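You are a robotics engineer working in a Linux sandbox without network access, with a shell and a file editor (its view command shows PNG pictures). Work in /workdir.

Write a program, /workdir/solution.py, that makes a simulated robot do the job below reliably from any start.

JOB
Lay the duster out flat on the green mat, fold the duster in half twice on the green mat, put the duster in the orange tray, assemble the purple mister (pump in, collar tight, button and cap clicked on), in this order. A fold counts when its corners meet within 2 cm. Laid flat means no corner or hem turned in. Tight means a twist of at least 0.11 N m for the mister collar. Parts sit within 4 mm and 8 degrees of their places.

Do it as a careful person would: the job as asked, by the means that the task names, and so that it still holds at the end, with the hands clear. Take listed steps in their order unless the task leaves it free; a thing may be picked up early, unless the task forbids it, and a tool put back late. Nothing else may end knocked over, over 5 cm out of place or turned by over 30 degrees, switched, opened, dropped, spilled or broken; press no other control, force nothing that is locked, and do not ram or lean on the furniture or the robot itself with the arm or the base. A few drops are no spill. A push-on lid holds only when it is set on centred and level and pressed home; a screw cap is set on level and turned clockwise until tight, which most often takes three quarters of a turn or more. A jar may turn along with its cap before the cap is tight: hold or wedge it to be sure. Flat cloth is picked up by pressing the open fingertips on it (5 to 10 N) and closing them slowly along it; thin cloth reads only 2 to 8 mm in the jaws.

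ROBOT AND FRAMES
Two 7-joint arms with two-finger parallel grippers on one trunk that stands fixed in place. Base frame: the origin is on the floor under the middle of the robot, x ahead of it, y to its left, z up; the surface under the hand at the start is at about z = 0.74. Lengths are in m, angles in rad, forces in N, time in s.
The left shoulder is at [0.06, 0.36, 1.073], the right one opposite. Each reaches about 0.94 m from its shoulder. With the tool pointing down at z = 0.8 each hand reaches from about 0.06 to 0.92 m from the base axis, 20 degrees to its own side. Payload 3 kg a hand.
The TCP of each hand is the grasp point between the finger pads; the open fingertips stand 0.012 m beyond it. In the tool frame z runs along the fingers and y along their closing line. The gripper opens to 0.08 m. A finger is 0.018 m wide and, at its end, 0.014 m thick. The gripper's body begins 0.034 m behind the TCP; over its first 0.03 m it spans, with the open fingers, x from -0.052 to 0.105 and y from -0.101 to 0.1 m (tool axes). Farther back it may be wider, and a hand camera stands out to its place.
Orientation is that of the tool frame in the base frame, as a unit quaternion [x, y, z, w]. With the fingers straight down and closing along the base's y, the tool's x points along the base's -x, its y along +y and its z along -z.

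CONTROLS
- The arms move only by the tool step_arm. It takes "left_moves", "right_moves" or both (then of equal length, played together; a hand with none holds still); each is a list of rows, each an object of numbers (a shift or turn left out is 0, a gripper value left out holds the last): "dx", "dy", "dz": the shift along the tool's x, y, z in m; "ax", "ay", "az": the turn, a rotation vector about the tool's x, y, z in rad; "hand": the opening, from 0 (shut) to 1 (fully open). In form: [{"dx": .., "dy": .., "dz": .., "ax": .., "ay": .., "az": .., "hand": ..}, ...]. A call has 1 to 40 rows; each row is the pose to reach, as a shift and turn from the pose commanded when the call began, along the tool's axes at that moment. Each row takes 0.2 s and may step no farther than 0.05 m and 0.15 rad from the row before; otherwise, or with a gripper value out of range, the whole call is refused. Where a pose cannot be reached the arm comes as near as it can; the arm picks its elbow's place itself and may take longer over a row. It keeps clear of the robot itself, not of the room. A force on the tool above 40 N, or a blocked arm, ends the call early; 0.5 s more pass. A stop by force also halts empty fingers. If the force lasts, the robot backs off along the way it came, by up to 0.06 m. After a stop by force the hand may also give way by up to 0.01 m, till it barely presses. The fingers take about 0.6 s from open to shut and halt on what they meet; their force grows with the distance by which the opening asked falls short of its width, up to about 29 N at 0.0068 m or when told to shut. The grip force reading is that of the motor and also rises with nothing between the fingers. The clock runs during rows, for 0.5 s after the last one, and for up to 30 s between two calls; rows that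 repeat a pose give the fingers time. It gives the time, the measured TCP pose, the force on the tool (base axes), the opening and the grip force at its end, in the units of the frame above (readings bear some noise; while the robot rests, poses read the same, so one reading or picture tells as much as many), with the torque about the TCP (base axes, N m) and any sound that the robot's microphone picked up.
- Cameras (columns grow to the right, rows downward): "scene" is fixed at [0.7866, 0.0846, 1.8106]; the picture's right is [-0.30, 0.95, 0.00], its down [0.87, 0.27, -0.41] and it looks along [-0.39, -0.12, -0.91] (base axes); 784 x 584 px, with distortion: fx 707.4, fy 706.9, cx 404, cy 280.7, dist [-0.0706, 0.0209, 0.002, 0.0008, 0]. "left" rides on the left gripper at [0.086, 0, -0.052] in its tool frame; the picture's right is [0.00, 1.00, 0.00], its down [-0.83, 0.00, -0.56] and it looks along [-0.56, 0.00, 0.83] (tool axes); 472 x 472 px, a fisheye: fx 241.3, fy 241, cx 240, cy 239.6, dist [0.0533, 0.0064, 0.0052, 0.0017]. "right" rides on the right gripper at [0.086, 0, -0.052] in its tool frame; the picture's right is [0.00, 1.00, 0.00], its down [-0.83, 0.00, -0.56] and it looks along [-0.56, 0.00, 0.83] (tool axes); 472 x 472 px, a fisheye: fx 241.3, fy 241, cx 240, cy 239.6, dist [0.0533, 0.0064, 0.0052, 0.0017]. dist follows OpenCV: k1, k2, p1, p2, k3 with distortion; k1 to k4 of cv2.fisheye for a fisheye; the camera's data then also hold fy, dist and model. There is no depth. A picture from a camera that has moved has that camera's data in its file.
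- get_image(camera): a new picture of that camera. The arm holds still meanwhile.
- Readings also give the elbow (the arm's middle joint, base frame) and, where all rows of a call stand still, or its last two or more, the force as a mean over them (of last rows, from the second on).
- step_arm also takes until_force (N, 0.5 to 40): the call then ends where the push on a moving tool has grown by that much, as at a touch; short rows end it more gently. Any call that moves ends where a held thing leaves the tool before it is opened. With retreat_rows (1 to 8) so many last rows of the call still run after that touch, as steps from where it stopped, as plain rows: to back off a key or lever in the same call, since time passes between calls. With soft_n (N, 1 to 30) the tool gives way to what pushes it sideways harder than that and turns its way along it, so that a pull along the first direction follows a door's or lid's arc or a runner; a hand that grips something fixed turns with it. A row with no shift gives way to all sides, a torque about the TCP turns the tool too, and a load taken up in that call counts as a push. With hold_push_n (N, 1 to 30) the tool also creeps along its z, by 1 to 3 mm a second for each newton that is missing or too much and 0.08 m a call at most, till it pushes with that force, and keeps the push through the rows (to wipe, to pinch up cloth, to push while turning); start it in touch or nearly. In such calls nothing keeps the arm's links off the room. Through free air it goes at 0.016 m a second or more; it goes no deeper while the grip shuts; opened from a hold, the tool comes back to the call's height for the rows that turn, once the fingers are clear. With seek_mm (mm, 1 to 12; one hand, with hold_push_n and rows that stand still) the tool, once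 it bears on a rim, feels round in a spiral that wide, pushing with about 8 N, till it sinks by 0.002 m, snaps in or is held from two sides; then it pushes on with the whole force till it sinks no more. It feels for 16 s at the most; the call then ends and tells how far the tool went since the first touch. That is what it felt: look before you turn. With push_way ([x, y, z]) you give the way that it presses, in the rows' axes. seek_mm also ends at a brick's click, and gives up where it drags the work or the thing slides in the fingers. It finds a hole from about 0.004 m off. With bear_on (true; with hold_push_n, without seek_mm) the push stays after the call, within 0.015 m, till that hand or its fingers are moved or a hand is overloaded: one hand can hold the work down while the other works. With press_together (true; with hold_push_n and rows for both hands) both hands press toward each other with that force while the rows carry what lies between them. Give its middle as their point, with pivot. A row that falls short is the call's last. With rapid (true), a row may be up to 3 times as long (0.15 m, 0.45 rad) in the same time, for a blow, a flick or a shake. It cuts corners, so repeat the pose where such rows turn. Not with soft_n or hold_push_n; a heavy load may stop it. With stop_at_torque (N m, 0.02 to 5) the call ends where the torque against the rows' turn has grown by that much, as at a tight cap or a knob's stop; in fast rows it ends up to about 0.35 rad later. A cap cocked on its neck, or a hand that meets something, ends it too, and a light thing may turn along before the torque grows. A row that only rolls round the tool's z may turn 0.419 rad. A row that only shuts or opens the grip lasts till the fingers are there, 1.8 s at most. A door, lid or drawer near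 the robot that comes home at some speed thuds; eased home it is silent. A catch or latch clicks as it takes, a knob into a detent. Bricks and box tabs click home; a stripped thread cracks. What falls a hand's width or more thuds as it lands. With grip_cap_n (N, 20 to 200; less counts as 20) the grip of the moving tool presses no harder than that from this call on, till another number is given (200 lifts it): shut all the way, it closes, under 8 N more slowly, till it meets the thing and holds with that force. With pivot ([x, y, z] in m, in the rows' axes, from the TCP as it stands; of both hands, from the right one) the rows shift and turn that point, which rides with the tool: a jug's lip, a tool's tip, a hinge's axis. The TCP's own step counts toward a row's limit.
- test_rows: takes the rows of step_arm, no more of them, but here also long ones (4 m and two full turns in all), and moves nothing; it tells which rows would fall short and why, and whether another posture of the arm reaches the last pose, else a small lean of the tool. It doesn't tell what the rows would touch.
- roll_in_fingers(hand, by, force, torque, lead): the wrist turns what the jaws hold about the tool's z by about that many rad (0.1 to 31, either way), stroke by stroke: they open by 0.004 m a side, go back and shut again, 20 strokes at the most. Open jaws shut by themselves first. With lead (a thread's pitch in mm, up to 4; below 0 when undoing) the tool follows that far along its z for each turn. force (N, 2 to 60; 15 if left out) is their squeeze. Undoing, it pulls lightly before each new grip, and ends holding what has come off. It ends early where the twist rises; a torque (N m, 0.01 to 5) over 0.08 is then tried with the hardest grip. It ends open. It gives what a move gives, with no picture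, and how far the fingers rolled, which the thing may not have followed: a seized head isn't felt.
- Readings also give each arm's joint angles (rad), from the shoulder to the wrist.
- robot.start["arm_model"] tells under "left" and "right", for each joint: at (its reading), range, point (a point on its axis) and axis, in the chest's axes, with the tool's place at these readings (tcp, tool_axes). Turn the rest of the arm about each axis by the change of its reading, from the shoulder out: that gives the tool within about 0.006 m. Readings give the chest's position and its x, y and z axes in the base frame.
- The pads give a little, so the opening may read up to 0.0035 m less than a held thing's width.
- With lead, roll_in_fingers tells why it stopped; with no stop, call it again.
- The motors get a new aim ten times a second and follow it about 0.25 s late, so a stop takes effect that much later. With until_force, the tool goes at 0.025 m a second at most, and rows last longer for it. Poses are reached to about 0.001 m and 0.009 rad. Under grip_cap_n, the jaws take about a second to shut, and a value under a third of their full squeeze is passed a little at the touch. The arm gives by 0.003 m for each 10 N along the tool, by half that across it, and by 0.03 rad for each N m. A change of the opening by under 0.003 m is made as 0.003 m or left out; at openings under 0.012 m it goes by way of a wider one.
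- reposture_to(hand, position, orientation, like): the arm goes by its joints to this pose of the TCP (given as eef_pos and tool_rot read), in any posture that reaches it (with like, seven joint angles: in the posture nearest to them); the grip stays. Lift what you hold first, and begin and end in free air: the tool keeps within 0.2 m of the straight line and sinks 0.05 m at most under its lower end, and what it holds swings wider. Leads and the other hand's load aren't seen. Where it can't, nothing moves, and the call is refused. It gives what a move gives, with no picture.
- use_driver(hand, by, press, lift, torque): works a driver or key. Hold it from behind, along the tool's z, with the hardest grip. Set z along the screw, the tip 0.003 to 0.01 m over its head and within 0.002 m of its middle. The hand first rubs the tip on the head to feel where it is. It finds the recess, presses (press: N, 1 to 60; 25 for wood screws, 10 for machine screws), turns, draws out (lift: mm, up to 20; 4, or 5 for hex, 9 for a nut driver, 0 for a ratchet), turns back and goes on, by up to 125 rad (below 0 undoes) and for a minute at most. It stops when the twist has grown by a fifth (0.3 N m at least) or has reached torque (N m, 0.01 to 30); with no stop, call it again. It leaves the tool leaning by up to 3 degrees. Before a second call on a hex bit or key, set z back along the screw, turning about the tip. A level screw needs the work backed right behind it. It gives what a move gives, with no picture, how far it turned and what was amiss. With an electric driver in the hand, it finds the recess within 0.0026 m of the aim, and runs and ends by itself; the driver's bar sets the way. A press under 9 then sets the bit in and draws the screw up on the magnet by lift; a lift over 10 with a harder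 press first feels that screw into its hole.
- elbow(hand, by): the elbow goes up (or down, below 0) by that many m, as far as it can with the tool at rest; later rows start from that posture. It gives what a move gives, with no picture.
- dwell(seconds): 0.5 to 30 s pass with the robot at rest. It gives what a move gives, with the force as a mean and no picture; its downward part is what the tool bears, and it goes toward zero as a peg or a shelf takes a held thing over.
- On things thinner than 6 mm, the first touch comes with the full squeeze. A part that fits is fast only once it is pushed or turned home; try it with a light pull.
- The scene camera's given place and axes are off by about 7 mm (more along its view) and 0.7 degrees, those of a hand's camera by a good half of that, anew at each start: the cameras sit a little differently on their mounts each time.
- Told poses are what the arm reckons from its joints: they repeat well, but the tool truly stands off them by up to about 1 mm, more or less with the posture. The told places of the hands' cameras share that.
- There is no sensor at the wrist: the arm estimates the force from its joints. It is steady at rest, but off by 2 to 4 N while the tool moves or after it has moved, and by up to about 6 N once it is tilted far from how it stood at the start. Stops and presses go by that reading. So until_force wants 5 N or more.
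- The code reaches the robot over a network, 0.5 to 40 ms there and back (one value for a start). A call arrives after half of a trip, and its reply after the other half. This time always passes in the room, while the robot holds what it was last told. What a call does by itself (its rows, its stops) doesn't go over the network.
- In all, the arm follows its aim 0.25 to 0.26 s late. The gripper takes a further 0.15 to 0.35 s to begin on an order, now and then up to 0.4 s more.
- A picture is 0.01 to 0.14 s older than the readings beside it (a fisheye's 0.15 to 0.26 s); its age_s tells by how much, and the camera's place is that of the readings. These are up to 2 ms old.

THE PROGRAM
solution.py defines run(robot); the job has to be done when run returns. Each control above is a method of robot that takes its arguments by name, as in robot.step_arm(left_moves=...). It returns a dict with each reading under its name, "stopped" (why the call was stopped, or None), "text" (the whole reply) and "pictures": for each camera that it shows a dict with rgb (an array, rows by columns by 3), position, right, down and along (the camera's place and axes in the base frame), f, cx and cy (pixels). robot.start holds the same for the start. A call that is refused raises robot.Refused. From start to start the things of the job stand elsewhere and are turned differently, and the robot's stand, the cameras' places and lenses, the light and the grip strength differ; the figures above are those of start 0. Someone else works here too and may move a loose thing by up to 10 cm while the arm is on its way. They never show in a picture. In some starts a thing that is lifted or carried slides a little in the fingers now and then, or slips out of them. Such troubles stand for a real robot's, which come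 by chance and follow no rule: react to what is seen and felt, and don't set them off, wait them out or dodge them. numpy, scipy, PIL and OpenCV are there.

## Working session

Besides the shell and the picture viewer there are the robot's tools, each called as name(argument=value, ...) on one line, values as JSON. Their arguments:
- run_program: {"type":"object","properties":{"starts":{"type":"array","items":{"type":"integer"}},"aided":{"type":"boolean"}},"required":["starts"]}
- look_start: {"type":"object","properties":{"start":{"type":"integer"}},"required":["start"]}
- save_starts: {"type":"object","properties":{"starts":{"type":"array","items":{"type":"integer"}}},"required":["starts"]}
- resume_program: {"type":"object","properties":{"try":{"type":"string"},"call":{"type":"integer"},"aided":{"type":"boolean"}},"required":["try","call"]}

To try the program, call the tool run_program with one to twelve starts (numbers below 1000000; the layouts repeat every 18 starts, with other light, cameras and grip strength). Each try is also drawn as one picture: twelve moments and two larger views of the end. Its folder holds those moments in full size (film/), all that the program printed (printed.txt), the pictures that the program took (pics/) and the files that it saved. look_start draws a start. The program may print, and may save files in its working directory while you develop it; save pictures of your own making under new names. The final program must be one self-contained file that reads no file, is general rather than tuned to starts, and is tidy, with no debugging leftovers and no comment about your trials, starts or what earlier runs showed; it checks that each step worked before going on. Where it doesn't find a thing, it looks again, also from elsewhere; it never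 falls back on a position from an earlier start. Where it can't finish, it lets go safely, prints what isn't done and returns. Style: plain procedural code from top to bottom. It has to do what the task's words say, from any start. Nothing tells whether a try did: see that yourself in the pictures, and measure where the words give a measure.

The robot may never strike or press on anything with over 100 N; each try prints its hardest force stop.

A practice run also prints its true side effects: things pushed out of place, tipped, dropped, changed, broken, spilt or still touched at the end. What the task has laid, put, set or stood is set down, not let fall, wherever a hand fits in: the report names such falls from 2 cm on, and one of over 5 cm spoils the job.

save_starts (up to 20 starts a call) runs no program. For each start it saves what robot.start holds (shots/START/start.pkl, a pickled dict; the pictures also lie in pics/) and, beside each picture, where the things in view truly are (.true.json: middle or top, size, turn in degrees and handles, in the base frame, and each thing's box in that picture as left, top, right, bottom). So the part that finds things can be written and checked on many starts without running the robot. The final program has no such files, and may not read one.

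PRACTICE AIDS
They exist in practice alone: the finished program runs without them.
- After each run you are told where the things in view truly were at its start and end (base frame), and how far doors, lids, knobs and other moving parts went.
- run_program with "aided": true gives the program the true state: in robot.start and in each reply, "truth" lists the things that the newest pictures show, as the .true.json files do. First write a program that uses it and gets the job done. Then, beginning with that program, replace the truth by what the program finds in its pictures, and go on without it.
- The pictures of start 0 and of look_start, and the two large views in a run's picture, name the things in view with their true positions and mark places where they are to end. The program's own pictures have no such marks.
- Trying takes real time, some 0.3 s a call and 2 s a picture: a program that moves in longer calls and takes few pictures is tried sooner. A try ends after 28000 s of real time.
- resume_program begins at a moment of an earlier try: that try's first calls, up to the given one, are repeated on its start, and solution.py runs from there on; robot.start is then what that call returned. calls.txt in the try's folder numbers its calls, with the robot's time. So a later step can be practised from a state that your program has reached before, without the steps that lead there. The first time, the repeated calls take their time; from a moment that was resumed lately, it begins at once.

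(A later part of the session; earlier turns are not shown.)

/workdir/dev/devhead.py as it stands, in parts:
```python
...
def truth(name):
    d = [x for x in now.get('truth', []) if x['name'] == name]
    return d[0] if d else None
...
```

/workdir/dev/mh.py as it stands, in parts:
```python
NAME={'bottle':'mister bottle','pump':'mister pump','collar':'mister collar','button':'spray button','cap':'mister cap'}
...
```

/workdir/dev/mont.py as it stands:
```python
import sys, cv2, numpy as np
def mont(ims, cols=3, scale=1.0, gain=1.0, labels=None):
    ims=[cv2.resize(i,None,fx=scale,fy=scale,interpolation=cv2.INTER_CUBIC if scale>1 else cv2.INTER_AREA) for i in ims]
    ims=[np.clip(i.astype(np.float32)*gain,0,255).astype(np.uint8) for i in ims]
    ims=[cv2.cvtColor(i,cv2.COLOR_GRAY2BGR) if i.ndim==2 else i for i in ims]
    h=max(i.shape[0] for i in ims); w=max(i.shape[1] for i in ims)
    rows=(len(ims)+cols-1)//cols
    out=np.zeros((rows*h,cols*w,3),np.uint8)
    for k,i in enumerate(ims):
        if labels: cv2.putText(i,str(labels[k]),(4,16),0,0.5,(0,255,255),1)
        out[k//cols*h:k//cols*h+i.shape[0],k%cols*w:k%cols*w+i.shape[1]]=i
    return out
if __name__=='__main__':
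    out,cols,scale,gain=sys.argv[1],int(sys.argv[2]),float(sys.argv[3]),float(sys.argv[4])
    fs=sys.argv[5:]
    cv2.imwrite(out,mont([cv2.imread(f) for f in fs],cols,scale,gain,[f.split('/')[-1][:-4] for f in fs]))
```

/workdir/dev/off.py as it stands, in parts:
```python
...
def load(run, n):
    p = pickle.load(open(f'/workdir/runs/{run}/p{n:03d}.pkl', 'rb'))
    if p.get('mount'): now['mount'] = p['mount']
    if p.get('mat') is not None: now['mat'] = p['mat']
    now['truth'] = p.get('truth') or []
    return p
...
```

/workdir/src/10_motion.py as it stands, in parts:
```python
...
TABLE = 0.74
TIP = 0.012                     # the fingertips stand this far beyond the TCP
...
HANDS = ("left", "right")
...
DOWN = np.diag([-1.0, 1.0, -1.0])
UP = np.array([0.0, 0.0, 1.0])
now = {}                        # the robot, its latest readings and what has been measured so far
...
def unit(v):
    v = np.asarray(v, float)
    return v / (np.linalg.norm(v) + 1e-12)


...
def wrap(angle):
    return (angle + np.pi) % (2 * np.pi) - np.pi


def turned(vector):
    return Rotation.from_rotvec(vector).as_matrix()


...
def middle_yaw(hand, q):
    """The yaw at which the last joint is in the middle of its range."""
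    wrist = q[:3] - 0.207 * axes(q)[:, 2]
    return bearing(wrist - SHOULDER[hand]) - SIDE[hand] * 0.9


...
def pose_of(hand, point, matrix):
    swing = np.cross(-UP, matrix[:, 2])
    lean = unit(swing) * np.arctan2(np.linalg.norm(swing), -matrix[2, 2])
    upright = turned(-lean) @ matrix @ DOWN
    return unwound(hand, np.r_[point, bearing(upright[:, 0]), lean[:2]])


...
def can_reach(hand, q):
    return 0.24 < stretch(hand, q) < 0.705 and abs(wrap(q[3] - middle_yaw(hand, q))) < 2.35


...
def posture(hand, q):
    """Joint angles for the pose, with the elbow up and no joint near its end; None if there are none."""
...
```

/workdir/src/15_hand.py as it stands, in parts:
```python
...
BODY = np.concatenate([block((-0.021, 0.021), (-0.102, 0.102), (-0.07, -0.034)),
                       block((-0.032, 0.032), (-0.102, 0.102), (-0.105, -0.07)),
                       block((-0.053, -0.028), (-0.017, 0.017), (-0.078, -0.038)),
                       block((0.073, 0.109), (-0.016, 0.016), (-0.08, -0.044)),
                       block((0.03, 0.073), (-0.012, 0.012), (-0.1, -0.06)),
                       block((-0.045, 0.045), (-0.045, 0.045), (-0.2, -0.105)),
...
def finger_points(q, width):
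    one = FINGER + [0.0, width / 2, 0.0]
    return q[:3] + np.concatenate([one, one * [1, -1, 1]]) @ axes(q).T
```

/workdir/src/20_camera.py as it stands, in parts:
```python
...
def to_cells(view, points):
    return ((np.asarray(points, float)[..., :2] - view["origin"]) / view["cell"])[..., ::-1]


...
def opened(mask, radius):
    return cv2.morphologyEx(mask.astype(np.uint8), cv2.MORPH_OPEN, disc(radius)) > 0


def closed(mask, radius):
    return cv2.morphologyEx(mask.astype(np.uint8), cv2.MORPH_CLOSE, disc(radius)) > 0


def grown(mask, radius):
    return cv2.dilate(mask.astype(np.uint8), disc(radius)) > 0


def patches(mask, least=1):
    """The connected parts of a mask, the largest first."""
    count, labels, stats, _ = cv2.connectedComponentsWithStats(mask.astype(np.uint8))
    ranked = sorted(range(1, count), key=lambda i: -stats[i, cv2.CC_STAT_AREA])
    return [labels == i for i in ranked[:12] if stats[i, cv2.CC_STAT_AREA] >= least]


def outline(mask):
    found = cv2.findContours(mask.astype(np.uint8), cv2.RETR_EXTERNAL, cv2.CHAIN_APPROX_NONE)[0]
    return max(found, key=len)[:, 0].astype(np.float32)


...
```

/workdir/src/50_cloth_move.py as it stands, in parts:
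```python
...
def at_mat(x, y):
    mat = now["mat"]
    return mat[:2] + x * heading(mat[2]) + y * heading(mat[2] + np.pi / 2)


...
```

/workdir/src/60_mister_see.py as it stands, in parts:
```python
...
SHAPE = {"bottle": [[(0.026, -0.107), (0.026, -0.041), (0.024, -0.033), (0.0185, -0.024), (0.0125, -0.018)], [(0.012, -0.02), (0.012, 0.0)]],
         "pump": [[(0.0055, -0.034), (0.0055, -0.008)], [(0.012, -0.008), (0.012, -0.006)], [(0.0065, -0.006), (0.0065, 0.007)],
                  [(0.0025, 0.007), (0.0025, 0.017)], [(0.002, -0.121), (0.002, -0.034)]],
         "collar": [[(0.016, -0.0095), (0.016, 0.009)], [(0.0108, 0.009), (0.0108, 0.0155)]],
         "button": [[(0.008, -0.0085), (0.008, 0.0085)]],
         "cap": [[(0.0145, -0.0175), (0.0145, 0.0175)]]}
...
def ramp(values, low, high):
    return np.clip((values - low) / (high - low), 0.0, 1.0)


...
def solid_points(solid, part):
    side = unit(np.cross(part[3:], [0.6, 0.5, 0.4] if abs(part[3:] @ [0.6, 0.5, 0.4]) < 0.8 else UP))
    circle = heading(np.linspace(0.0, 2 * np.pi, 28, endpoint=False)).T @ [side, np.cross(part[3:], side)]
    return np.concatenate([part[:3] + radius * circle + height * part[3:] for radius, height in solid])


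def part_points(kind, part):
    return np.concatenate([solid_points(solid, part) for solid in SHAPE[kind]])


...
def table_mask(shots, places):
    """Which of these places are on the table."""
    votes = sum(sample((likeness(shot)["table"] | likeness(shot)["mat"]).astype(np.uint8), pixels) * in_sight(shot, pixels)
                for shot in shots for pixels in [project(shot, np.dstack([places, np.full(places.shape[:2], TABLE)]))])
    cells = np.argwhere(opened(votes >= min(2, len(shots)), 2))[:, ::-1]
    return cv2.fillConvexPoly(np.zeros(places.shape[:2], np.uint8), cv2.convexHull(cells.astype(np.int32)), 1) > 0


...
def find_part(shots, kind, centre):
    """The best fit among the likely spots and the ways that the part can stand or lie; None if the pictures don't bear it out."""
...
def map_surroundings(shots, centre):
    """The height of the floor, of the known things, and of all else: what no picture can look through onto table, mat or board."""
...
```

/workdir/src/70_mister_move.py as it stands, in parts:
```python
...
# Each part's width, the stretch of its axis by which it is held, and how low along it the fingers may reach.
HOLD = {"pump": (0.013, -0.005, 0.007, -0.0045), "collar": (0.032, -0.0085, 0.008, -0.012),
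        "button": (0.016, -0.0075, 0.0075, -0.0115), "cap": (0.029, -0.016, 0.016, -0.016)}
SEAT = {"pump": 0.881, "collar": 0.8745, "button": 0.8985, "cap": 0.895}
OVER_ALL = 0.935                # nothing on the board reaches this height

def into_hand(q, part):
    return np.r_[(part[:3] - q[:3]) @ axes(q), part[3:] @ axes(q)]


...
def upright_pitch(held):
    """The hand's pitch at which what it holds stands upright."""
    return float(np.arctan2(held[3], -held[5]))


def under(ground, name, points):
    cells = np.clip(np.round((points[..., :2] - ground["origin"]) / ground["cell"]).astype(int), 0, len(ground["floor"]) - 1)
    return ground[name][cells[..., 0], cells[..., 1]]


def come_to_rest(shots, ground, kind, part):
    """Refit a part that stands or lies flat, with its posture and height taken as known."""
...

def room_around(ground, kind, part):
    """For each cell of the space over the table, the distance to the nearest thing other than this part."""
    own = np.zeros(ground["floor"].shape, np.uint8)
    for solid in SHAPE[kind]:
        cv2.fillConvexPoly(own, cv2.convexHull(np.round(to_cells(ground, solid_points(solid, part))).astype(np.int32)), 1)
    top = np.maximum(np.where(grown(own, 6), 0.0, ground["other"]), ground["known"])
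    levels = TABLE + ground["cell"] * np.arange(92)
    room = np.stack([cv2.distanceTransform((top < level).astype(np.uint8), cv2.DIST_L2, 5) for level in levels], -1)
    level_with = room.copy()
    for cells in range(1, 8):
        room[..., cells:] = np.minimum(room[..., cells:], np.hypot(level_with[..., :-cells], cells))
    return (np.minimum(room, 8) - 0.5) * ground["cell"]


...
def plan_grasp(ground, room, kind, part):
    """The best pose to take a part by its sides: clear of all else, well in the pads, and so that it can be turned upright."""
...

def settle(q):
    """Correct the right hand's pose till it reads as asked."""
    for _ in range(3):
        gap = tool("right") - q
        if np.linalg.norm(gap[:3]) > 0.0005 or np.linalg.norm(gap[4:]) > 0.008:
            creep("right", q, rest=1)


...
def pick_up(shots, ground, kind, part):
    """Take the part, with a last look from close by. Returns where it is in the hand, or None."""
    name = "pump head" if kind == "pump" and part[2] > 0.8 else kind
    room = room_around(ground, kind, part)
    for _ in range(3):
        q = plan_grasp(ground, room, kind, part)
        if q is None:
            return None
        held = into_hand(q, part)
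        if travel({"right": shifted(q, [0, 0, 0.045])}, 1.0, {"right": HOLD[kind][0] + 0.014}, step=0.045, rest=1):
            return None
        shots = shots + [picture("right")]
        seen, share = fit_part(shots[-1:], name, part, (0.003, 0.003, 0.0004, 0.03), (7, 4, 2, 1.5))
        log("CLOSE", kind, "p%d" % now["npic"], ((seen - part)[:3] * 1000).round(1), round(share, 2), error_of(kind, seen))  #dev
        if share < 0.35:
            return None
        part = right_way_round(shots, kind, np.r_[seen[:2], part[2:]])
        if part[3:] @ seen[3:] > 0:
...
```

```bash
cd /workdir; cat dev/devhead.py dev/mh.py dev/t8.py dev/off.py dev/build.py; cat dev/e23.py
```

```text
import time, pickle, os, sys
def log(*a):
    with open('log.txt', 'a') as f: print(*a, file=f)
def truth(name):
    d = [x for x in now.get('truth', []) if x['name'] == name]
    return d[0] if d else None
def log_call(control, arguments, reply, started):
    now['calls'] = now.get('calls', 0) + 1
    with open('moves.pkl', 'ab') as f: pickle.dump((control, arguments, {k: v for k, v in reply.items() if k.startswith(('left_', 'right_', 'time', 'stopped'))}), f)
    if control == 'get_image':
        log(f"#{now['calls']} image {arguments['camera']} -> p{now.get('npic', 0) + 1:03d}"); return
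    hs = [h for h in HANDS if h + '_moves' in arguments or arguments.get('hand') == h]
    opts = {k: v for k, v in arguments.items() if not k.endswith('_moves') and k != 'rapid'}
    n = max([len(v) for k, v in arguments.items() if k.endswith('_moves')] + [0])
    s = f"#{now['calls']} t={now['time']:.1f} ({time.time() - started:.0f}s) {control if control != 'step_arm' else ''} n{n} {opts or ''}"
    for h in hs:
        s += f" {h[0].upper()} {np.round(tool(h)[:3], 4).tolist()} {np.round(tool(h)[3:], 2).tolist()} F{now[h + '_force']} w{opening(h)} J{np.round(now[h + '_joint angles'], 1).tolist()}"
    extra = [l for l in reply['text'].split('\n') if not l.startswith(('time', 'left_', 'right_', 'chest', 'left joints', 'right joints', 'truth'))]
    log(s, ('| ' + ' '.join(extra)[:260]) if extra else '')
def keep_picture(shot):
    now['npic'] = now.get('npic', 0) + 1
    pickle.dump(dict(shot, truth=now.get('truth'), mat=now.get('mat'), mount=now.get('mount'), call=now['calls']), open(f"p{now['npic']:03d}.pkl", 'wb'))
def begin(robot):
    now.clear(); now.update({k: v for k, v in robot.start.items() if k != 'pictures'}, robot=robot)
def start_number():
    return int(os.getcwd().split('start')[-1])
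def restore(run, n):
    p = pickle.load(open(f'/workdir/runs/{run}/p{n:03d}.pkl', 'rb')); now['mat'] = p['mat']; now['mount'] = p['mount']
NAME={'bottle':'mister bottle','pump':'mister pump','collar':'mister collar','button':'spray button','cap':'mister cap'}
OFF={'bottle':0.0625,'pump':0.052,'collar':-0.003,'button':0,'cap':0}
def error_of(kind,part):
    kind=kind.split()[0]; t=truth(NAME[kind])
    return None if t is None else ((part[:3]-OFF[kind]*part[3:]-t['centre'])*1000).round(1)
def check_held(kind,held,tag):
    if not now.get('truth'): return
    shot=picture('right'); t=truth(NAME[kind]); b=truth('mister bottle'); p=truth('mister pump')
    part=out_of_hand(tool('right'),held); e=error_of(kind,part)
    seen,share=fit_part([shot],kind,part,(0.003,0.003,0.003,0.1),(6,3,2,1.5))
    log(tag,kind,'p%d'%now['npic'],'call',now['calls'],'err(tool)',None if e is None else (e@axes(tool('right'))).round(1),'seen',((into_hand(tool('right'),seen)-held)*[1000,1000,1000,57,57,57]).round(1),round(share,2),'true',t and (t['centre'],t['tilt']),'bottle',b and b['centre'][:2],'pump',p and p['centre'])
exec(open('/workdir/dev/off.py').read()); exec(open('/workdir/dev/mh.py').read())
import re
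st=pickle.load(open('/workdir/shots/0/start.pkl','rb')); now.update({k:v for k,v in st.items() if k!='pictures'})
L=[]
def log(*a):
    if a[0]=='PLAN': print('  ',*a)
ims=[]
for s in [int(a) for a in sys.argv[1:]]:
    shots=[load(f'041_start{s}',n) for n in (10,11,12,13,14)]; now['truth']=[t for p in shots for t in p['truth']]
    t=truth('orange tray'); now['tray']=(np.array(t['centre'][:2]),wrap(4*np.radians(t['yaw']))/4)
    c=at_mat(-0.125,-0.331); now['bottle']=find_part(shots,'bottle',c); pump=find_part(shots,'pump head',c)
    now['holder']=(pump[:3]-0.036*pump[3:])[:2]-now['bottle'][:2]
    t0=time.time(); g=map_surroundings(shots,c); print(s,'map %.1f'%(time.time()-t0),'bottle',error_of('bottle',now['bottle']),'holder',now['holder'].round(4))
    im=cv2.applyColorMap((ramp(np.maximum(np.maximum(g['other'],g['known']),g['floor']),0.735,0.83)*255).astype(np.uint8),cv2.COLORMAP_TURBO); im=cv2.resize(im,None,fx=2,fy=2,interpolation=cv2.INTER_NEAREST)
    for kind in ('pump','collar','button','cap'):
        part=pump if kind=='pump' else come_to_rest(shots,g,kind,find_part(shots,kind,c))
        t0=time.time(); room=room_around(g,kind,part); q=plan_grasp(g,room,kind,part); print('     ','%.1fs'%(time.time()-t0), 'NONE' if q is None else 'final pitch %.2f'%upright_pitch(into_hand(q,part)))
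        if q is not None and kind!='pump':
            pts=np.concatenate([body_points(q),finger_points(q,HOLD[kind][0]+0.014)]); 
            for u in (to_cells(g,pts[pts[:,2]<0.805])*2+1).astype(int): im[u[1],u[0]]=255
    ims.append(im[120:540,100:570])
cv2.imwrite('/workdir/v/a.png',mont(ims,3,1.0,1,sys.argv[1:]))
"""exec this for offline work"""
import sys, glob
sys.path.insert(0, '/workdir/dev')
exec(open('/workdir/dev/devhead.py').read() + ''.join(open(f).read() for f in sorted(glob.glob('/workdir/src/*.py'))))
from mont import mont
def log(*a): print(*a)
np.set_printoptions(suppress=True, linewidth=200)
def load(run, n):
    p = pickle.load(open(f'/workdir/runs/{run}/p{n:03d}.pkl', 'rb'))
    if p.get('mount'): now['mount'] = p['mount']
    if p.get('mat') is not None: now['mat'] = p['mat']
    now['truth'] = p.get('truth') or []
    return p
def bgr(rgb, gain=1.0): return np.ascontiguousarray(np.clip(rgb[..., ::-1] * float(gain), 0, 255).astype(np.uint8))
import sys, glob, re
final = '--final' in sys.argv
extra = [a for a in sys.argv[1:] if not a.startswith('--')]
s = ''.join(open(f).read() for f in sorted(glob.glob('/workdir/src/*.py')))
if final:
    s = ''.join(l for l in s.splitlines(True) if not l.rstrip().endswith('#dev'))
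else:
    s = open('/workdir/dev/devhead.py').read() + s + ''.join(open(f).read() for f in extra)
s = s.rstrip() + '\n'
compile(s, 'solution.py', 'exec')
open('/workdir/solution.py', 'w').write(s)
print('built', len(s.splitlines()), 'lines')
def squeeze(v):
    tips = [edge["tips"][0]["at"] for edge in cloth_edges(v, 4)]; c=np.mean(truth('duster')['own_corners'],0)[:2]
    tip = min(tips, key=lambda tip: np.linalg.norm(tip-c)); inward = bearing(cell_places(v)[v['mask']].mean(0) - tip)
    q = pinch_pose("right", tip + 0.031 * heading(inward), [inward], (0.0, 0.1, 0.2))
    travel({'left':parking('left')})
    pinch({"right": q}, FIRM[:1], FULL_OPEN)
    peel = laying_arc(q[:2] + 0.14 * heading(inward), q[:2], 0.96, TOUCH)[::-1]
    creep("right", *(unwound("right", reachable("right", pose(place, z, inward, 4 * (z - TOUCH)))) for place, z in peel))
def run(robot):
    begin(robot); restore('026_start6',5); now['bottle']=at_mat(-0.085,-0.256)
    v=look_at_duster(); fold_again(v); v=look_at_duster(); show(v,'fold2')
    P=lambda x,z,p: unwound('right',pose(at_mat(x,0.0),z,np.pi-0.2,p))
    squeeze(v)
    creep('right',P(-0.1,0.96,1.2),P(-0.1,0.93,1.2),rest=2); picture('right')
    creep('right',P(-0.085,0.90,1.2),P(-0.02,0.835,1.0),P(0.02,0.795,0.7),P(0.07,0.768,0.1))
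    let_go(['right'],0.05); v=look_at_duster(); show(v,'V1'); log('GAPS',*gaps(0))
    squeeze(v)
    creep('right',P(0.09,0.96,0.9),P(0.09,0.935,0.9),rest=2); picture('right')
    creep('right',P(0.06,0.90,0.9),P(0.0,0.85,0.9),P(-0.06,0.80,0.8),P(-0.085,0.79,0.75)); picture('right')
    set_jaws({'right':0.03}); creep('right',P(-0.11,0.795,0.75)); lift(['right']); v=look_at_duster(); show(v,'V2'); log('GAPS',*gaps(0))
```

```bash
cd /workdir; python3 - <<'E'
import re
s=open('src/60_mister_see.py').read()
s=s.replace("""    cells = np.argwhere(opened(votes >= min(2, len(shots)), 2))[:, ::-1]
    return cv2.fillConvexPoly(np.zeros(places.shape[:2], np.uint8), cv2.convexHull(cells.astype(np.int32)), 1) > 0""",
"""    rim = outline(patches(closed(opened(votes >= min(2, len(shots)), 2), 4))[0])
    return cv2.fillConvexPoly(np.zeros(places.shape[:2], np.uint8), cv2.convexHull(rim.astype(np.int32)), 1) > 0""")
open('src/60_mister_see.py','w').write(s)
E
python3 dev/t8.py 2 6 11 14 15
```

```text
2 map 0.7 bottle [0.1 1.  0.6] holder [ 0.0184 -0.147 ]
   PLAN pump [ 0.509 -0.287  0.878  1.041  0.065 -0.   ] fit 3.17 clear 0.015 held [-0.     0.     0.009  0.    -0.    -1.   ] of 2365
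      1.0s final pitch 0.00
      1.0s NONE
   PLAN button [ 0.369 -0.202  0.755  0.698  0.    -0.   ] fit 3.43 clear 0.015 held [ 0.    -0.     0.006 -0.     0.    -1.   ] of 1934
      1.2s final pitch -0.00
   PLAN cap [ 0.369 -0.12   0.762  1.971 -0.662 -0.438] fit 2.6 clear 0.015 held [ 0.     -0.      0.0105 -0.7071  0.     -0.7071] of 126
      0.6s final pitch -0.79
6 map 0.8 bottle [ 0.1 -0.5  1.2] holder [ 0.0189 -0.1479]
   PLAN pump [ 0.409 -0.337  0.878  0.934  0.026 -0.008] fit 3.18 clear 0.015 held [-0.     0.     0.009  0.    -0.    -1.   ] of 1735
      0.9s final pitch 0.00
      1.1s NONE
   PLAN button [ 0.401 -0.274  0.769  1.047  0.    -0.   ] fit 1.68 clear 0.0064 held [-0.     0.     0.012 -0.    -0.    -1.   ] of 20
      1.3s final pitch -0.00
      0.6s NONE
11 map 0.7 bottle [0.8 1.3 0.5] holder [ 0.0178 -0.148 ]
   PLAN pump [ 0.559 -0.338  0.878  0.947  0.082  0.006] fit 3.17 clear 0.015 held [-0.     0.     0.009  0.    -0.    -1.   ] of 2372
      1.0s final pitch 0.00
   PLAN collar [ 0.598 -0.247  0.765  0.     0.     0.262] fit 2.55 clear 0.0124 held [ 0.006   0.      0.0105  0.2588  0.     -0.9659] of 50
      1.3s final pitch 0.26
   PLAN button [ 0.418 -0.17   0.754  2.269  0.     0.   ] fit 3.42 clear 0.015 held [-0.    -0.     0.006 -0.     0.    -1.   ] of 1786
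      1.2s final pitch -0.00
      0.7s NONE
14 map 0.7 bottle [ 1.5 -0.3  1.6] holder [ 0.0188 -0.1473]
   PLAN pump [ 0.61  -0.288  0.879  0.97   0.067 -0.005] fit 3.17 clear 0.015 held [-0.     0.     0.009  0.    -0.    -1.   ] of 2343
      0.9s final pitch 0.00
   PLAN collar [ 0.458 -0.26   0.755  1.222  0.    -0.   ] fit 3.5 clear 0.015 held [ 0.     0.     0.006 -0.    -0.    -1.   ] of 4008
      1.4s final pitch -0.00
   PLAN button [ 0.568 -0.299  0.767  2.618 -0.131 -0.227] fit 0.54 clear 0.003 held [ 0.      0.      0.0105  0.2588 -0.     -0.9659] of 28
      1.3s final pitch 0.26
   PLAN cap [ 0.526 -0.188  0.77   1.094  0.171 -0.237] fit 2.44 clear 0.0118 held [-0.006  -0.      0.009   0.9659  0.     -0.2588] of 44
      0.7s final pitch 1.31
15 map 0.7 bottle [0.  0.6 0.4] holder [ 0.0187 -0.1475]
   PLAN pump [ 0.508 -0.386  0.877  0.846  0.043 -0.017] fit 3.18 clear 0.015 held [-0.     0.     0.009  0.    -0.    -1.   ] of 2374
      1.1s final pitch 0.00
   PLAN collar [ 0.417 -0.218  0.766  0.     0.    -0.393] fit 2.64 clear 0.011 held [ 0.003   0.      0.009  -0.3827  0.     -0.9239] of 667
      1.7s final pitch -0.39
      0.7s NONE
   PLAN cap [ 0.382 -0.423  0.763 -0.177 -0.258  0.046] fit 2.23 clear 0.0149 held [-0.006 -0.     0.009 -1.     0.    -0.   ] of 82
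      0.7s final pitch -1.57
```

View /workdir/v/a.png

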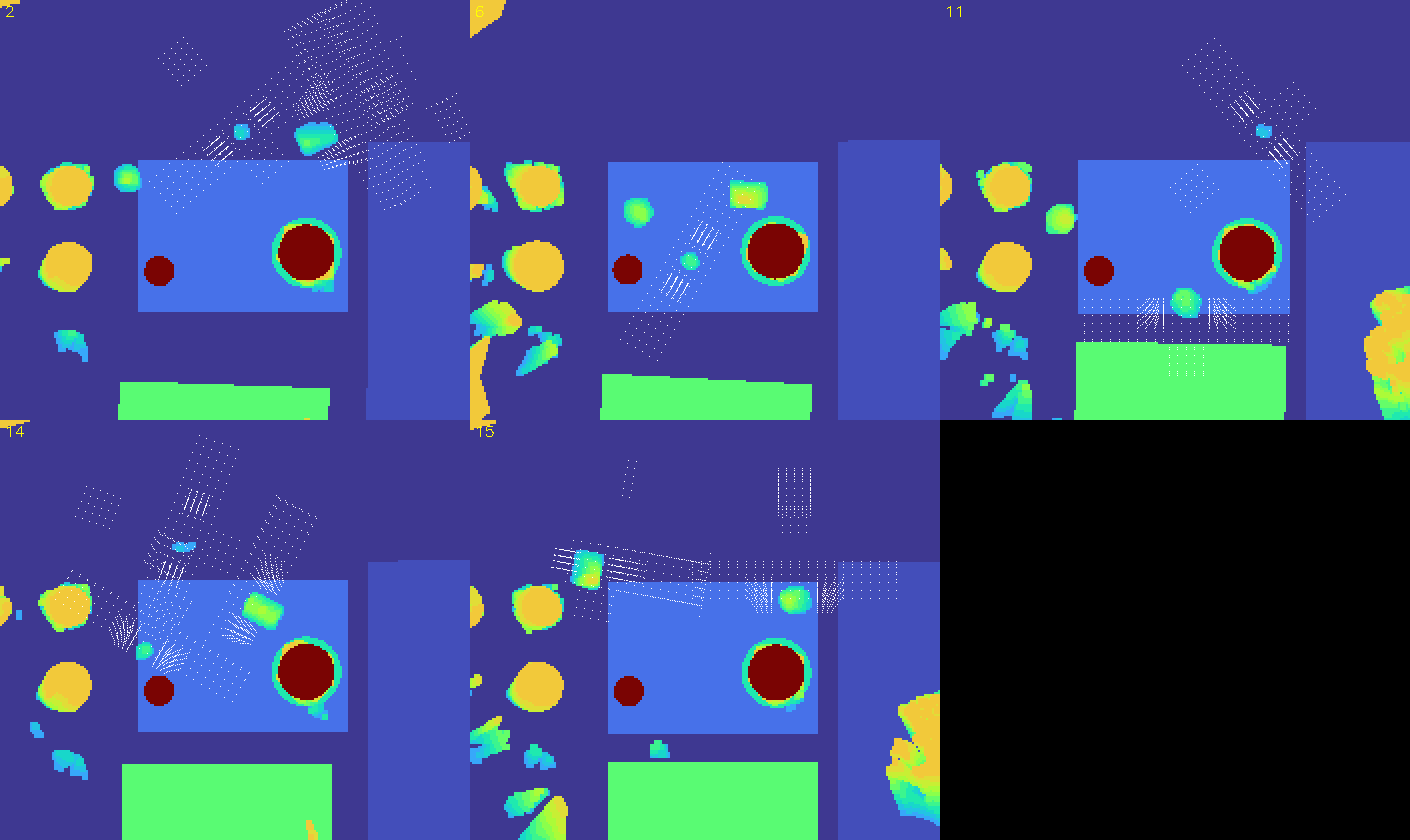

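```bash
cd /workdir; cat > dev/t9.py <<'E'
exec(open('/workdir/dev/off.py').read()); exec(open('/workdir/dev/mh.py').read())
st=pickle.load(open('/workdir/shots/0/start.pkl','rb')); now.update({k:v for k,v in st.items() if k!='pictures'})
def log(*a): pass
for s,kind in ((2,'collar'),(6,'collar'),(6,'cap'),(11,'cap'),(15,'button')):
    shots=[load(f'041_start{s}',n) for n in (10,11,12,13,14)]; now['truth']=[t for p in shots for t in p['truth']]
    t=truth('orange tray'); now['tray']=(np.array(t['centre'][:2]),wrap(4*np.radians(t['yaw']))/4)
    c=at_mat(-0.125,-0.331); now['bottle']=find_part(shots,'bottle',c); pump=find_part(shots,'pump head',c)
    now['holder']=(pump[:3]-0.036*pump[3:])[:2]-now['bottle'][:2]
    g=map_surroundings(shots,c); part=come_to_rest(shots,g,kind,find_part(shots,kind,c)); room=room_around(g,kind,part)
    print(s,kind,part.round(4),(part[:2]-now['bottle'][:2]).round(3),truth(NAME[kind]))
    rec=[]
    oc=clearance
    def clearance(ground,room,body,fingers):
        r=oc(ground,room,body,fingers); i=np.argmax(r)
        pts=np.concatenate([body[i],fingers[i]]); cells=np.round((pts-np.r_[ground['origin'],TABLE])/0.002).astype(int); d=room[tuple(np.clip(cells,0,np.array(room.shape)-1).T)]
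        rec.append((r[i],(d<0.002).sum(),(pts[d<0.002].mean(0)-np.r_[now['bottle'][:2],0]).round(3) if (d<0.002).any() else None,(np.flatnonzero(d<0.002)>=len(body[i])).sum()))
        return r
    plan_grasp(g,room,kind,part); clearance=oc
    print(len(rec),'floor-fails',sum(r[0]<-0.5 for r in rec)); [print('  ',r) for r in sorted([r for r in rec if r[0]>-0.5],key=lambda r:r[1])[:6]]
E
python3 dev/t9.py
```

```text
2 collar [ 0.4171 -0.3133  0.7535 -0.0293 -0.3948  0.9183] [-0.073 -0.177] {'name': 'mister collar', 'centre': [0.417, -0.316, 0.757], 'size': [0.032, 0.032, 0.025], 'yaw': -159.0, 'tilt': 21, 'foot_top_z': [0.738, 0.776]}
167 floor-fails 19
   (np.float32(0.0061938004), np.int64(0), None, np.int64(0))
   (np.float32(0.0046), np.int64(0), None, np.int64(0))
   (np.float32(0.0074), np.int64(0), None, np.int64(0))
   (np.float32(0.0117938), np.int64(0), None, np.int64(0))
   (np.float32(0.0133876), np.int64(0), None, np.int64(0))
   (np.float32(0.006211103), np.int64(0), None, np.int64(0))
6 collar [ 0.3506 -0.3263  0.7582  0.      0.      1.    ] [-0.04  -0.138] {'name': 'mister collar', 'centre': [0.35, -0.326, 0.76], 'size': [0.032, 0.032, 0.025], 'yaw': -174.0, 'tilt': 0, 'foot_top_z': [0.748, 0.773]}
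173 floor-fails 23
   (np.float32(0.001), np.int64(5), array([ 0.016, -0.176,  0.818]), np.int64(0))
   (np.float32(0.001), np.int64(13), array([ 0.011, -0.14 ,  0.831]), np.int64(0))
   (np.float32(0.001), np.int64(13), array([ 0.011, -0.14 ,  0.831]), np.int64(0))
   (np.float32(0.001), np.int64(14), array([ 0.009, -0.152,  0.832]), np.int64(0))
   (np.float32(-0.001), np.int64(18), array([ 0.009, -0.17 ,  0.816]), np.int64(0))
   (np.float32(-0.001), np.int64(20), array([ 0.019, -0.146,  0.822]), np.int64(0))
6 cap [ 0.3339 -0.2165  0.7642  0.0559  0.9984 -0.    ] [-0.056 -0.028] {'name': 'mister cap', 'centre': [0.334, -0.216, 0.762], 'size': [0.029, 0.029, 0.035], 'yaw': 87.0, 'tilt': 90, 'foot_top_z': [0.748, 0.777]}
35 floor-fails 0
   (np.float32(-0.001), np.int64(161), array([-0.005, -0.002,  0.839]), np.int64(30))
   (np.float32(-0.001), np.int64(172), array([-0.006, -0.014,  0.827]), np.int64(47))
   (np.float32(-0.001), np.int64(181), array([-0.004, -0.002,  0.84 ]), np.int64(28))
   (np.float32(-0.001), np.int64(183), array([-0.004,  0.003,  0.829]), np.int64(32))
   (np.float32(-0.001), np.int64(186), array([-0.003, -0.005,  0.828]), np.int64(32))
   (np.float32(-0.001), np.int64(188), array([-0.007, -0.014,  0.834]), np.int64(47))
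11 cap [ 0.5077 -0.373   0.758  -0.     -0.     -1.    ] [-0.033 -0.187] {'name': 'mister cap', 'centre': [0.508, -0.373, 0.757], 'size': [0.029, 0.029, 0.035], 'yaw': -98.0, 'tilt': 180, 'foot_top_z': [0.74, 0.775]}
0 floor-fails 0
15 button [ 0.5702 -0.3509  0.7479  1.     -0.003   0.    ] [ 0.08  -0.114] {'name': 'spray button', 'centre': [0.57, -0.351, 0.748], 'size': [0.016, 0.016, 0.017], 'yaw': 91.0, 'tilt': 90, 'foot_top_z': [0.737, 0.759]}
24 floor-fails 3
   (np.float32(-0.001), np.int64(47), array([ 0.093, -0.109,  0.76 ]), np.int64(47))
   (np.float32(-0.001), np.int64(47), array([ 0.093, -0.109,  0.76 ]), np.int64(47))
   (np.float32(-0.001), np.int64(48), array([ 0.093, -0.114,  0.758]), np.int64(48))
   (np.float32(-0.001), np.int64(48), array([ 0.093, -0.114,  0.758]), np.int64(48))
   (np.float32(-0.001), np.int64(53), array([ 0.086, -0.121,  0.766]), np.int64(47))
   (np.float32(-0.001), np.int64(56), array([ 0.091, -0.114,  0.759]), np.int64(56))
```

```bash
cd /workdir; python3 - <<'E'
s=open('src/70_mister_move.py').read()
a=s.index('def room_around'); b=s.index('def settle')
new='''def footprint(ground, kind, part):
    mask = np.zeros(ground["floor"].shape, np.uint8)
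    for solid in SHAPE[kind]:
        cv2.fillConvexPoly(mask, cv2.convexHull(np.round(to_cells(ground, solid_points(solid, part))).astype(np.int32)), 1)
    return mask > 0


def room_around(ground, parts, wanted):
    """For each cell of the space over the table, the distance to the nearest thing other than the wanted part."""
    top, known = ground["other"].copy(), ground["known"].copy()
    for kind, part in parts.items():
        own = footprint(ground, kind, part)
        top[grown(own, 3) | (grown(own, 7) & (top < 0.786))] = 0.0
        if kind != wanted:
            known[own] = np.maximum(known[own], part_points(kind, part)[:, 2].max())
    levels = TABLE + ground["cell"] * np.arange(92)
    room = np.stack([cv2.distanceTransform((np.maximum(top, known) < level).astype(np.uint8), cv2.DIST_L2, 5) for level in levels], -1)
    level_with = room.copy()
    for cells in range(1, 8):
        room[..., cells:] = np.minimum(room[..., cells:], np.hypot(level_with[..., :-cells], cells))
    return (np.minimum(room, 8) - 0.5) * ground["cell"]


def clearance(ground, room, places, body, fingers):
    """How far the hand keeps from the things around with its TCP at these places; below zero where it would touch the floor."""
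    body, fingers = places[:, None] + body[body[:, 2] < 0.13], places[:, None] + fingers
    cells = np.round((np.concatenate([body, fingers], -2) - np.r_[ground["origin"], TABLE]) / ground["cell"]).astype(int)
    distance = room[tuple(np.moveaxis(np.clip(cells, 0, np.array(room.shape) - 1), -1, 0))].min(-1)
    above = [(points[..., 2] - under(ground, "floor", points)).min(-1) - margin for points, margin in ((body, 0.006), (fingers, 0.002))]
    return np.where(np.minimum(*above) < 0.0, -1.0, distance)


def lying_pitch(held):
    """The pitch, of those possible near the table, that brings the held part nearest to lying on its side."""
    return min(np.arange(-0.42, 0.81, 0.02), key=lambda pitch: abs(np.cos(upright_pitch(held) - pitch)))


def can_lay_down(held):
    return abs(held[4]) < 0.5 and abs(np.cos(upright_pitch(held) - lying_pitch(held))) < 0.45


def ready_to_set(kind, held):
    """Whether the part can go on the bottle as it is held: it can be turned upright, and the fingers keep off its seat."""
    reach = (finger_points(np.zeros(6), HOLD[kind][0]) @ DOWN - held[:3]) @ held[3:]
    return abs(held[4]) < 0.5 and abs(upright_pitch(held)) < 1.65 and reach.min() > HOLD[kind][3]


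def held_width(kind, held):
    return np.ptp(part_points(kind, held)[:, 1]) if abs(held[4]) > 0.5 else HOLD[kind][0]


def grasp_axes(kind, part):
    """The tool's axes for the ways to take a part: by its sides or, where it lies, also by its ends."""
    up = part[3:]
    side = unit(np.cross(up, UP)) if abs(up[2]) < 0.9999 else np.array([0.0, 1.0, 0.0])
    closings = [turned(up * turn) @ side for turn in np.arange(0.0, 2 * np.pi, np.pi / 24)] + ([up, -up] if kind != "pump" else [])
    for closing in closings:
        for tilt in np.arange(-0.8, 0.81, 0.1) if abs(closing[2]) < 0.47 else ():
            along = turned(closing * tilt) @ unit(closing * closing[2] - UP)
            yield np.c_[np.cross(closing, along), closing, along]


def plan_grasp(ground, room, kind, part):
    """The best pose to take a part: clear of all else, well in the pads and, if that can be, ready to be set on the bottle."""
    stations, found = np.linspace(*HOLD[kind][1:3], 13), []
    offsets = np.array([[x, 0.0, z] for x in np.arange(-0.009, 0.01, 0.003) for z in np.arange(-0.003, 0.02, 0.0015)])
    for matrix in grasp_axes(kind, part):
        q, axis = pose_of("right", part[:3], matrix), part[3:] @ matrix
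        line = offsets[:, None] + stations[:, None] * axis * [1, 0, 1]
        contact = ((np.abs(line[..., 0]) < 0.008) & (np.abs(line[..., 2] - 0.003) < 0.008)).mean(1) * np.ptp(stations)
        worth = ramp(contact, 0.0, 0.012) - 40 * np.linalg.norm(np.cross(offsets - [0.0, 0.0, 0.004], axis), axis=1)
        tried = np.flatnonzero(contact > 0.004) if can_reach("right", q) else []
        if len(tried):
            places = part[:3] - offsets[tried] @ matrix.T
            fingers = finger_points(np.zeros(6), held_width(kind, np.r_[0, 0, 0, axis]) + PLAY) @ DOWN
            clear = clearance(ground, room, places, BODY @ matrix.T, fingers @ matrix.T)
            pitch = abs(upright_pitch(np.r_[0, 0, 0, axis]))
            fitness = 2.5 * ramp(clear, 0.0, 0.01) + worth[tried] - 0.3 * np.arccos(-matrix[2, 2]) - 0.05 * abs(q[3] - middle_yaw("right", q))
            fitness += [2.2 - 0.6 * pitch if ready_to_set(kind, np.r_[offsets[i], axis]) else 0.0 for i in tried]
            fitness += 1.0 * (part[5] < -0.5 and can_lay_down(np.r_[0, 0, 0, axis]))
            best = np.argmax(fitness - 99 * (clear < 0.001))
            found += [(fitness[best], clear[best], np.r_[places[best], q[3:]])] if clear[best] >= 0.001 else []
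    for fitness, clear, q in sorted(found, key=lambda one: -one[0]):
        if all(posture("right", np.r_[q[:2], z, q[3:]]) is not None for z in (q[2], 0.95)):
            log("PLAN", kind, q.round(3), "fit", round(fitness, 2), "clear", round(clear, 4), "held", into_hand(q, part).round(4), "ready", ready_to_set(kind, into_hand(q, part)), "of", len(found))  #dev
            return q
    return None


'''
s=s[:a]+new+s[b:]
s=s.replace("OVER_ALL = 0.935","PLAY = 0.012                    # how much wider than a part the jaws open\nOVER_ALL = 0.935")
s=s.replace("HOLD[kind][0] + 0.014","HOLD[kind][0] + PLAY")
open('src/70_mister_move.py','w').write(s)
t=open('dev/t8.py').read()
t=t.replace("""    for kind in ('pump','collar','button','cap'):
        part=pump if kind=='pump' else come_to_rest(shots,g,kind,find_part(shots,kind,c))
        t0=time.time(); room=room_around(g,kind,part); q""","""    t0=time.time(); parts={'pump':pump,**{k:come_to_rest(shots,g,k,find_part(shots,k,c)) for k in ('collar','button','cap')}}; print('find %.1f'%(time.time()-t0))
    for kind in ('pump','collar','button','cap'):
        part=parts[kind]
        t0=time.time(); room=room_around(g,parts,kind); parts.pop(kind); q""")
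open('dev/t8.py','w').write(t)
E
python3 dev/t8.py 2 6 11 14 15
```

```text
2 map 0.8 bottle [0.1 1.  0.6] holder [ 0.0184 -0.147 ]
find 5.6
   PLAN pump [ 0.509 -0.286  0.876 -0.007  0.065 -0.   ] fit 5.47 clear 0.015 held [ 0.      0.      0.0075 -0.     -0.     -1.    ] ready False of 599
      6.4s final pitch -0.00
   PLAN collar [ 0.414 -0.315  0.766  2.007 -0.595 -0.576] fit 4.35 clear 0.0118 held [-0.009  -0.      0.009   0.9042  0.     -0.4271] ready True of 50
      7.6s final pitch 1.13
   PLAN button [ 0.369 -0.202  0.755  0.785  0.    -0.   ] fit 5.67 clear 0.015 held [ 0.     0.     0.006 -0.    -0.    -1.   ] ready True of 374
      7.4s final pitch -0.00
   PLAN cap [ 0.369 -0.12   0.762  1.97  -0.676 -0.444] fit 4.81 clear 0.015 held [ 0.     -0.      0.0105 -0.6967  0.     -0.7174] ready True of 53
      2.7s final pitch -0.77
6 map 0.7 bottle [ 0.1 -0.5  1.2] holder [ 0.0189 -0.1479]
find 5.4
   PLAN pump [ 0.409 -0.337  0.876 -0.288  0.026 -0.008] fit 5.48 clear 0.015 held [ 0.      0.      0.0075 -0.     -0.     -1.    ] ready False of 421
      5.4s final pitch -0.00
   PLAN collar [ 0.347 -0.329  0.771  0.654 -0.061  0.079] fit 3.27 clear 0.003 held [-0.006   0.      0.012   0.0998  0.     -0.995 ] ready True of 5
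      4.4s final pitch 0.10
   PLAN button [ 0.401 -0.274  0.769  1.047  0.    -0.   ] fit 4.38 clear 0.0064 held [ 0.     0.     0.012 -0.    -0.    -1.   ] ready True of 13
      8.4s final pitch -0.00
      2.0s NONE
11 map 0.8 bottle [0.8 1.3 0.5] holder [ 0.0178 -0.148 ]
find 5.6
   PLAN pump [ 0.559 -0.338  0.876  0.074  0.082  0.006] fit 5.48 clear 0.015 held [ 0.      0.      0.0075 -0.     -0.     -1.    ] ready False of 607
      7.5s final pitch -0.00
   PLAN collar [ 0.596 -0.247  0.765 -0.     0.     0.3  ] fit 4.92 clear 0.011 held [ 0.003  -0.      0.0105  0.2955 -0.     -0.9553] ready True of 42
      8.4s final pitch 0.30
   PLAN button [ 0.418 -0.17   0.754  2.094  0.     0.   ] fit 5.66 clear 0.015 held [ 0.    -0.     0.006 -0.     0.    -1.   ] ready True of 300
      8.2s final pitch -0.00
   PLAN cap [ 0.508 -0.372  0.776  1.44   0.099 -0.013] fit 3.2 clear 0.011 held [ 0.003  -0.      0.018   0.0998  0.      0.995 ] ready False of 123
      10.4s final pitch 3.04
14 map 0.8 bottle [ 1.5 -0.3  1.6] holder [ 0.0188 -0.1473]
find 5.8
   PLAN pump [ 0.61  -0.288  0.878 -0.077  0.067 -0.005] fit 5.47 clear 0.015 held [ 0.      0.      0.0075 -0.     -0.     -1.    ] ready False of 610
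      6.5s final pitch -0.00
   PLAN collar [ 0.458 -0.26   0.755  1.178  0.    -0.   ] fit 5.7 clear 0.015 held [ 0.     0.     0.006 -0.    -0.    -1.   ] ready True of 448
      6.4s final pitch -0.00
   PLAN button [ 0.563 -0.295  0.765  2.487 -0.183 -0.238] fit 3.38 clear 0.005 held [ 0.006   0.      0.0105  0.2955  0.     -0.9553] ready True of 66
      6.8s final pitch 0.30
   PLAN cap [ 0.526 -0.19   0.768  1.097  0.205 -0.254] fit 4.81 clear 0.0102 held [-0.009  -0.      0.0075  0.9553  0.     -0.2955] ready True of 25
      2.4s final pitch 1.27
15 map 0.8 bottle [0.  0.6 0.4] holder [ 0.0187 -0.1475]
find 5.6
   PLAN pump [ 0.508 -0.386  0.875 -0.376  0.043 -0.017] fit 5.47 clear 0.015 held [-0.      0.      0.0075 -0.     -0.     -1.    ] ready False of 609
      7.1s final pitch -0.00
   PLAN collar [ 0.417 -0.218  0.766  0.     0.    -0.4  ] fit 5.08 clear 0.011 held [ 0.003   0.      0.009  -0.3894  0.     -0.9211] ready True of 147
      7.8s final pitch -0.40
   PLAN button [ 0.564 -0.351  0.755 -0.003 -0.     0.   ] fit 1.83 clear 0.005 held [-0.006  -0.      0.0075 -1.      0.      0.    ] ready False of 13
      3.5s final pitch -1.57
   PLAN cap [ 0.382 -0.424  0.763 -0.177 -0.129  0.023] fit 4.47 clear 0.0103 held [-0.006 -0.     0.009 -1.     0.     0.   ] ready True of 57
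      3.1s final pitch -1.57
```

```bash
cd /workdir; python3 - <<'E'
s=open('src/70_mister_move.py').read()
a=s.index('def ready_to_set'); b=s.index('def settle')
new='''def ready_to_set(kind, held):
    """Whether the part can go on the bottle as it is held: it can be turned upright, and the fingers keep off its seat."""
    reach = min(0.0, TIP * held[5]) - 0.0095 * abs(held[3]) - held[:3] @ held[3:]
    return abs(held[4]) < 0.5 and abs(upright_pitch(held)) < 1.65 and reach > HOLD[kind][3]


def held_width(kind, held):
    return np.ptp(part_points(kind, held)[:, 1]) if abs(held[4]) > 0.5 else HOLD[kind][0]


def grasp_axes(kind, part):
    """The tool's axes for the ways to take a part: by its sides or, where it lies, also by its ends."""
    up = part[3:]
    side = unit(np.cross(up, UP)) if abs(up[2]) < 0.9999 else np.array([0.0, 1.0, 0.0])
    closings = [turned(up * turn) @ side for turn in np.arange(0.0, 2 * np.pi, np.pi / 24)] + ([up, -up] if kind != "pump" else [])
    for closing in closings:
        for tilt in np.arange(-0.8, 0.81, 0.1) if abs(closing[2]) < 0.47 else ():
            along = turned(closing * tilt) @ unit(closing * closing[2] - UP)
            yield np.c_[np.cross(closing, along), closing, along]


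def grasp_merits(kind, offsets, axis):
    """How good a grasp is with the part's middle at each of these places in the hand."""
    stations = np.linspace(*HOLD[kind][1:3], 13)
    line = offsets[:, None] + stations[:, None] * axis * [1, 0, 1]
    contact = ((np.abs(line[..., 0]) < 0.008) & (np.abs(line[..., 2] - 0.003) < 0.008)).mean(1) * np.ptp(stations)
    merits = ramp(contact, 0.0, 0.012) - 40 * np.linalg.norm(np.cross(offsets - [0.0, 0.0, 0.004], axis), axis=1)
    merits += np.array([ready_to_set(kind, np.r_[offset, axis]) for offset in offsets]) * (2.2 - 0.6 * abs(upright_pitch(np.r_[0, 0, 0, axis])))
    return np.where(contact > 0.004, merits, -99.0)


def plan_grasp(ground, room, kind, part):
    """The hand and the pose to take a part best: clear of all else, well in the pads and, if that can be, ready to be set on the bottle."""
    offsets = np.array([[x, 0.0, z] for x in np.arange(-0.009, 0.01, 0.003) for z in np.arange(-0.003, 0.02, 0.0015)])
    ways = []
    for matrix in grasp_axes(kind, part):
        axis = part[3:] @ matrix
        merits = grasp_merits(kind, offsets, axis) - 0.3 * np.arccos(-matrix[2, 2]) + 1.0 * (part[5] < -0.5 and can_lay_down(np.r_[0, 0, 0, axis]))
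        for hand in HANDS:
            q = pose_of(hand, part[:3], matrix)
            if can_reach(hand, q):
                ways.append((merits - 0.05 * abs(q[3] - middle_yaw(hand, q)) - 1.0 * (hand == "left"), hand, q, matrix, axis))
    best = (-9.0, None, None)
    for merits, hand, q, matrix, axis in sorted(ways, key=lambda way: -way[0].max()):
        tried = merits + 2.5 > best[0]
        if tried.any():
            places = part[:3] - offsets[tried] @ matrix.T
            fingers = finger_points(np.zeros(6), held_width(kind, np.r_[0, 0, 0, axis]) + PLAY) @ DOWN
            clear = clearance(ground, room, places, BODY @ matrix.T, fingers @ matrix.T)
            fitness = np.where(clear < 0.001, -99.0, merits[tried] + 2.5 * ramp(clear, 0.0, 0.01))
            q = np.r_[places[np.argmax(fitness)], q[3:]]
            if fitness.max() > best[0] and all(posture(hand, np.r_[q[:2], z, q[3:]]) is not None for z in (q[2], 0.95)):
                best = (fitness.max(), hand, q)
                note = ("PLAN", kind, hand, q.round(3), "fit", round(best[0], 2), "clear", round(float(clear[np.argmax(fitness)]), 4), "held", into_hand(q, part).round(4), "ready", ready_to_set(kind, into_hand(q, part)))  #dev
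    log(*(note if best[1] else ("PLAN", kind, None)))  #dev
    return best[1:]


'''
s=s[:a]+new+s[b:]
s=s.replace("0.007, -0.0045)","0.007, -0.004)")
open('src/70_mister_move.py','w').write(s)
t=open('dev/t8.py').read()
t=t.replace("; q=plan_grasp","; hand,q=plan_grasp")
open('dev/t8.py','w').write(t)
E
python3 dev/t8.py 2 6 11 14 15 | grep -v "^find\|pump"
```

```text
2 map 0.9 bottle [0.1 1.  0.6] holder [ 0.0184 -0.147 ]
      1.5s final pitch 0.06
   PLAN collar right [ 0.414 -0.315  0.766  2.007 -0.595 -0.576] fit 4.35 clear 0.0118 held [-0.009  -0.      0.009   0.9042  0.     -0.4271] ready True
      5.2s final pitch 1.13
   PLAN button right [ 0.369 -0.202  0.755  0.785  0.    -0.   ] fit 5.67 clear 0.015 held [ 0.     0.     0.006 -0.    -0.    -1.   ] ready True
      1.6s final pitch -0.00
   PLAN cap right [ 0.369 -0.12   0.762  1.97  -0.676 -0.444] fit 4.81 clear 0.015 held [ 0.     -0.      0.0105 -0.6967  0.     -0.7174] ready True
      0.9s final pitch -0.77
6 map 1.0 bottle [ 0.1 -0.5  1.2] holder [ 0.0189 -0.1479]
      1.5s final pitch 0.03
   PLAN collar left [ 0.352 -0.328  0.765 -4.058 -0.159 -0.122] fit 4.31 clear 0.01 held [-0.003  -0.      0.006   0.1987  0.     -0.9801] ready True
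      3.6s final pitch 0.20
   PLAN button right [ 0.401 -0.274  0.769  1.047  0.    -0.   ] fit 4.38 clear 0.0064 held [ 0.     0.     0.012 -0.    -0.    -1.   ] ready True
      4.1s final pitch -0.00
   PLAN cap left [ 0.328 -0.216  0.773 -0.056 -0.034 -0.599] fit 1.95 clear 0.011 held [-0.      0.      0.0105 -0.      1.     -0.    ] ready False
      3.2s final pitch -1.56
11 map 0.8 bottle [0.8 1.3 0.5] holder [ 0.0178 -0.148 ]
      1.5s final pitch -0.04
   PLAN collar right [ 0.596 -0.247  0.765 -0.     0.     0.3  ] fit 4.92 clear 0.011 held [ 0.003  -0.      0.0105  0.2955 -0.     -0.9553] ready True
      3.0s final pitch 0.30
   PLAN button right [ 0.418 -0.17   0.754  2.094  0.     0.   ] fit 5.66 clear 0.015 held [ 0.    -0.     0.006 -0.     0.    -1.   ] ready True
      1.6s final pitch -0.00
   PLAN cap right [ 0.508 -0.372  0.776  1.44   0.099 -0.013] fit 3.2 clear 0.011 held [ 0.003  -0.      0.018   0.0998  0.      0.995 ] ready False
      6.1s final pitch 3.04
14 map 0.9 bottle [ 1.5 -0.3  1.6] holder [ 0.0188 -0.1473]
      1.4s final pitch 0.06
   PLAN collar right [ 0.458 -0.26   0.755  1.178  0.    -0.   ] fit 5.7 clear 0.015 held [ 0.     0.     0.006 -0.    -0.    -1.   ] ready True
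      1.3s final pitch -0.00
   PLAN button right [ 0.563 -0.295  0.765  2.487 -0.183 -0.238] fit 3.38 clear 0.005 held [ 0.006   0.      0.0105  0.2955  0.     -0.9553] ready True
      4.8s final pitch 0.30
   PLAN cap right [ 0.526 -0.19   0.768  1.097  0.205 -0.254] fit 4.81 clear 0.0102 held [-0.009  -0.      0.0075  0.9553  0.     -0.2955] ready True
      1.2s final pitch 1.27
15 map 0.7 bottle [0.  0.6 0.4] holder [ 0.0187 -0.1475]
      1.4s final pitch 0.04
   PLAN collar right [ 0.417 -0.218  0.766  0.     0.    -0.4  ] fit 5.08 clear 0.011 held [ 0.003   0.      0.009  -0.3894  0.     -0.9211] ready True
      2.6s final pitch -0.40
   PLAN button right [ 0.564 -0.351  0.755 -0.003 -0.     0.   ] fit 1.83 clear 0.005 held [-0.006  -0.      0.0075 -1.      0.      0.    ] ready False
      3.3s final pitch -1.57
   PLAN cap right [ 0.382 -0.424  0.763 -0.177 -0.129  0.023] fit 4.47 clear 0.0103 held [-0.006 -0.     0.009 -1.     0.     0.   ] ready True
      2.0s final pitch -1.57
```

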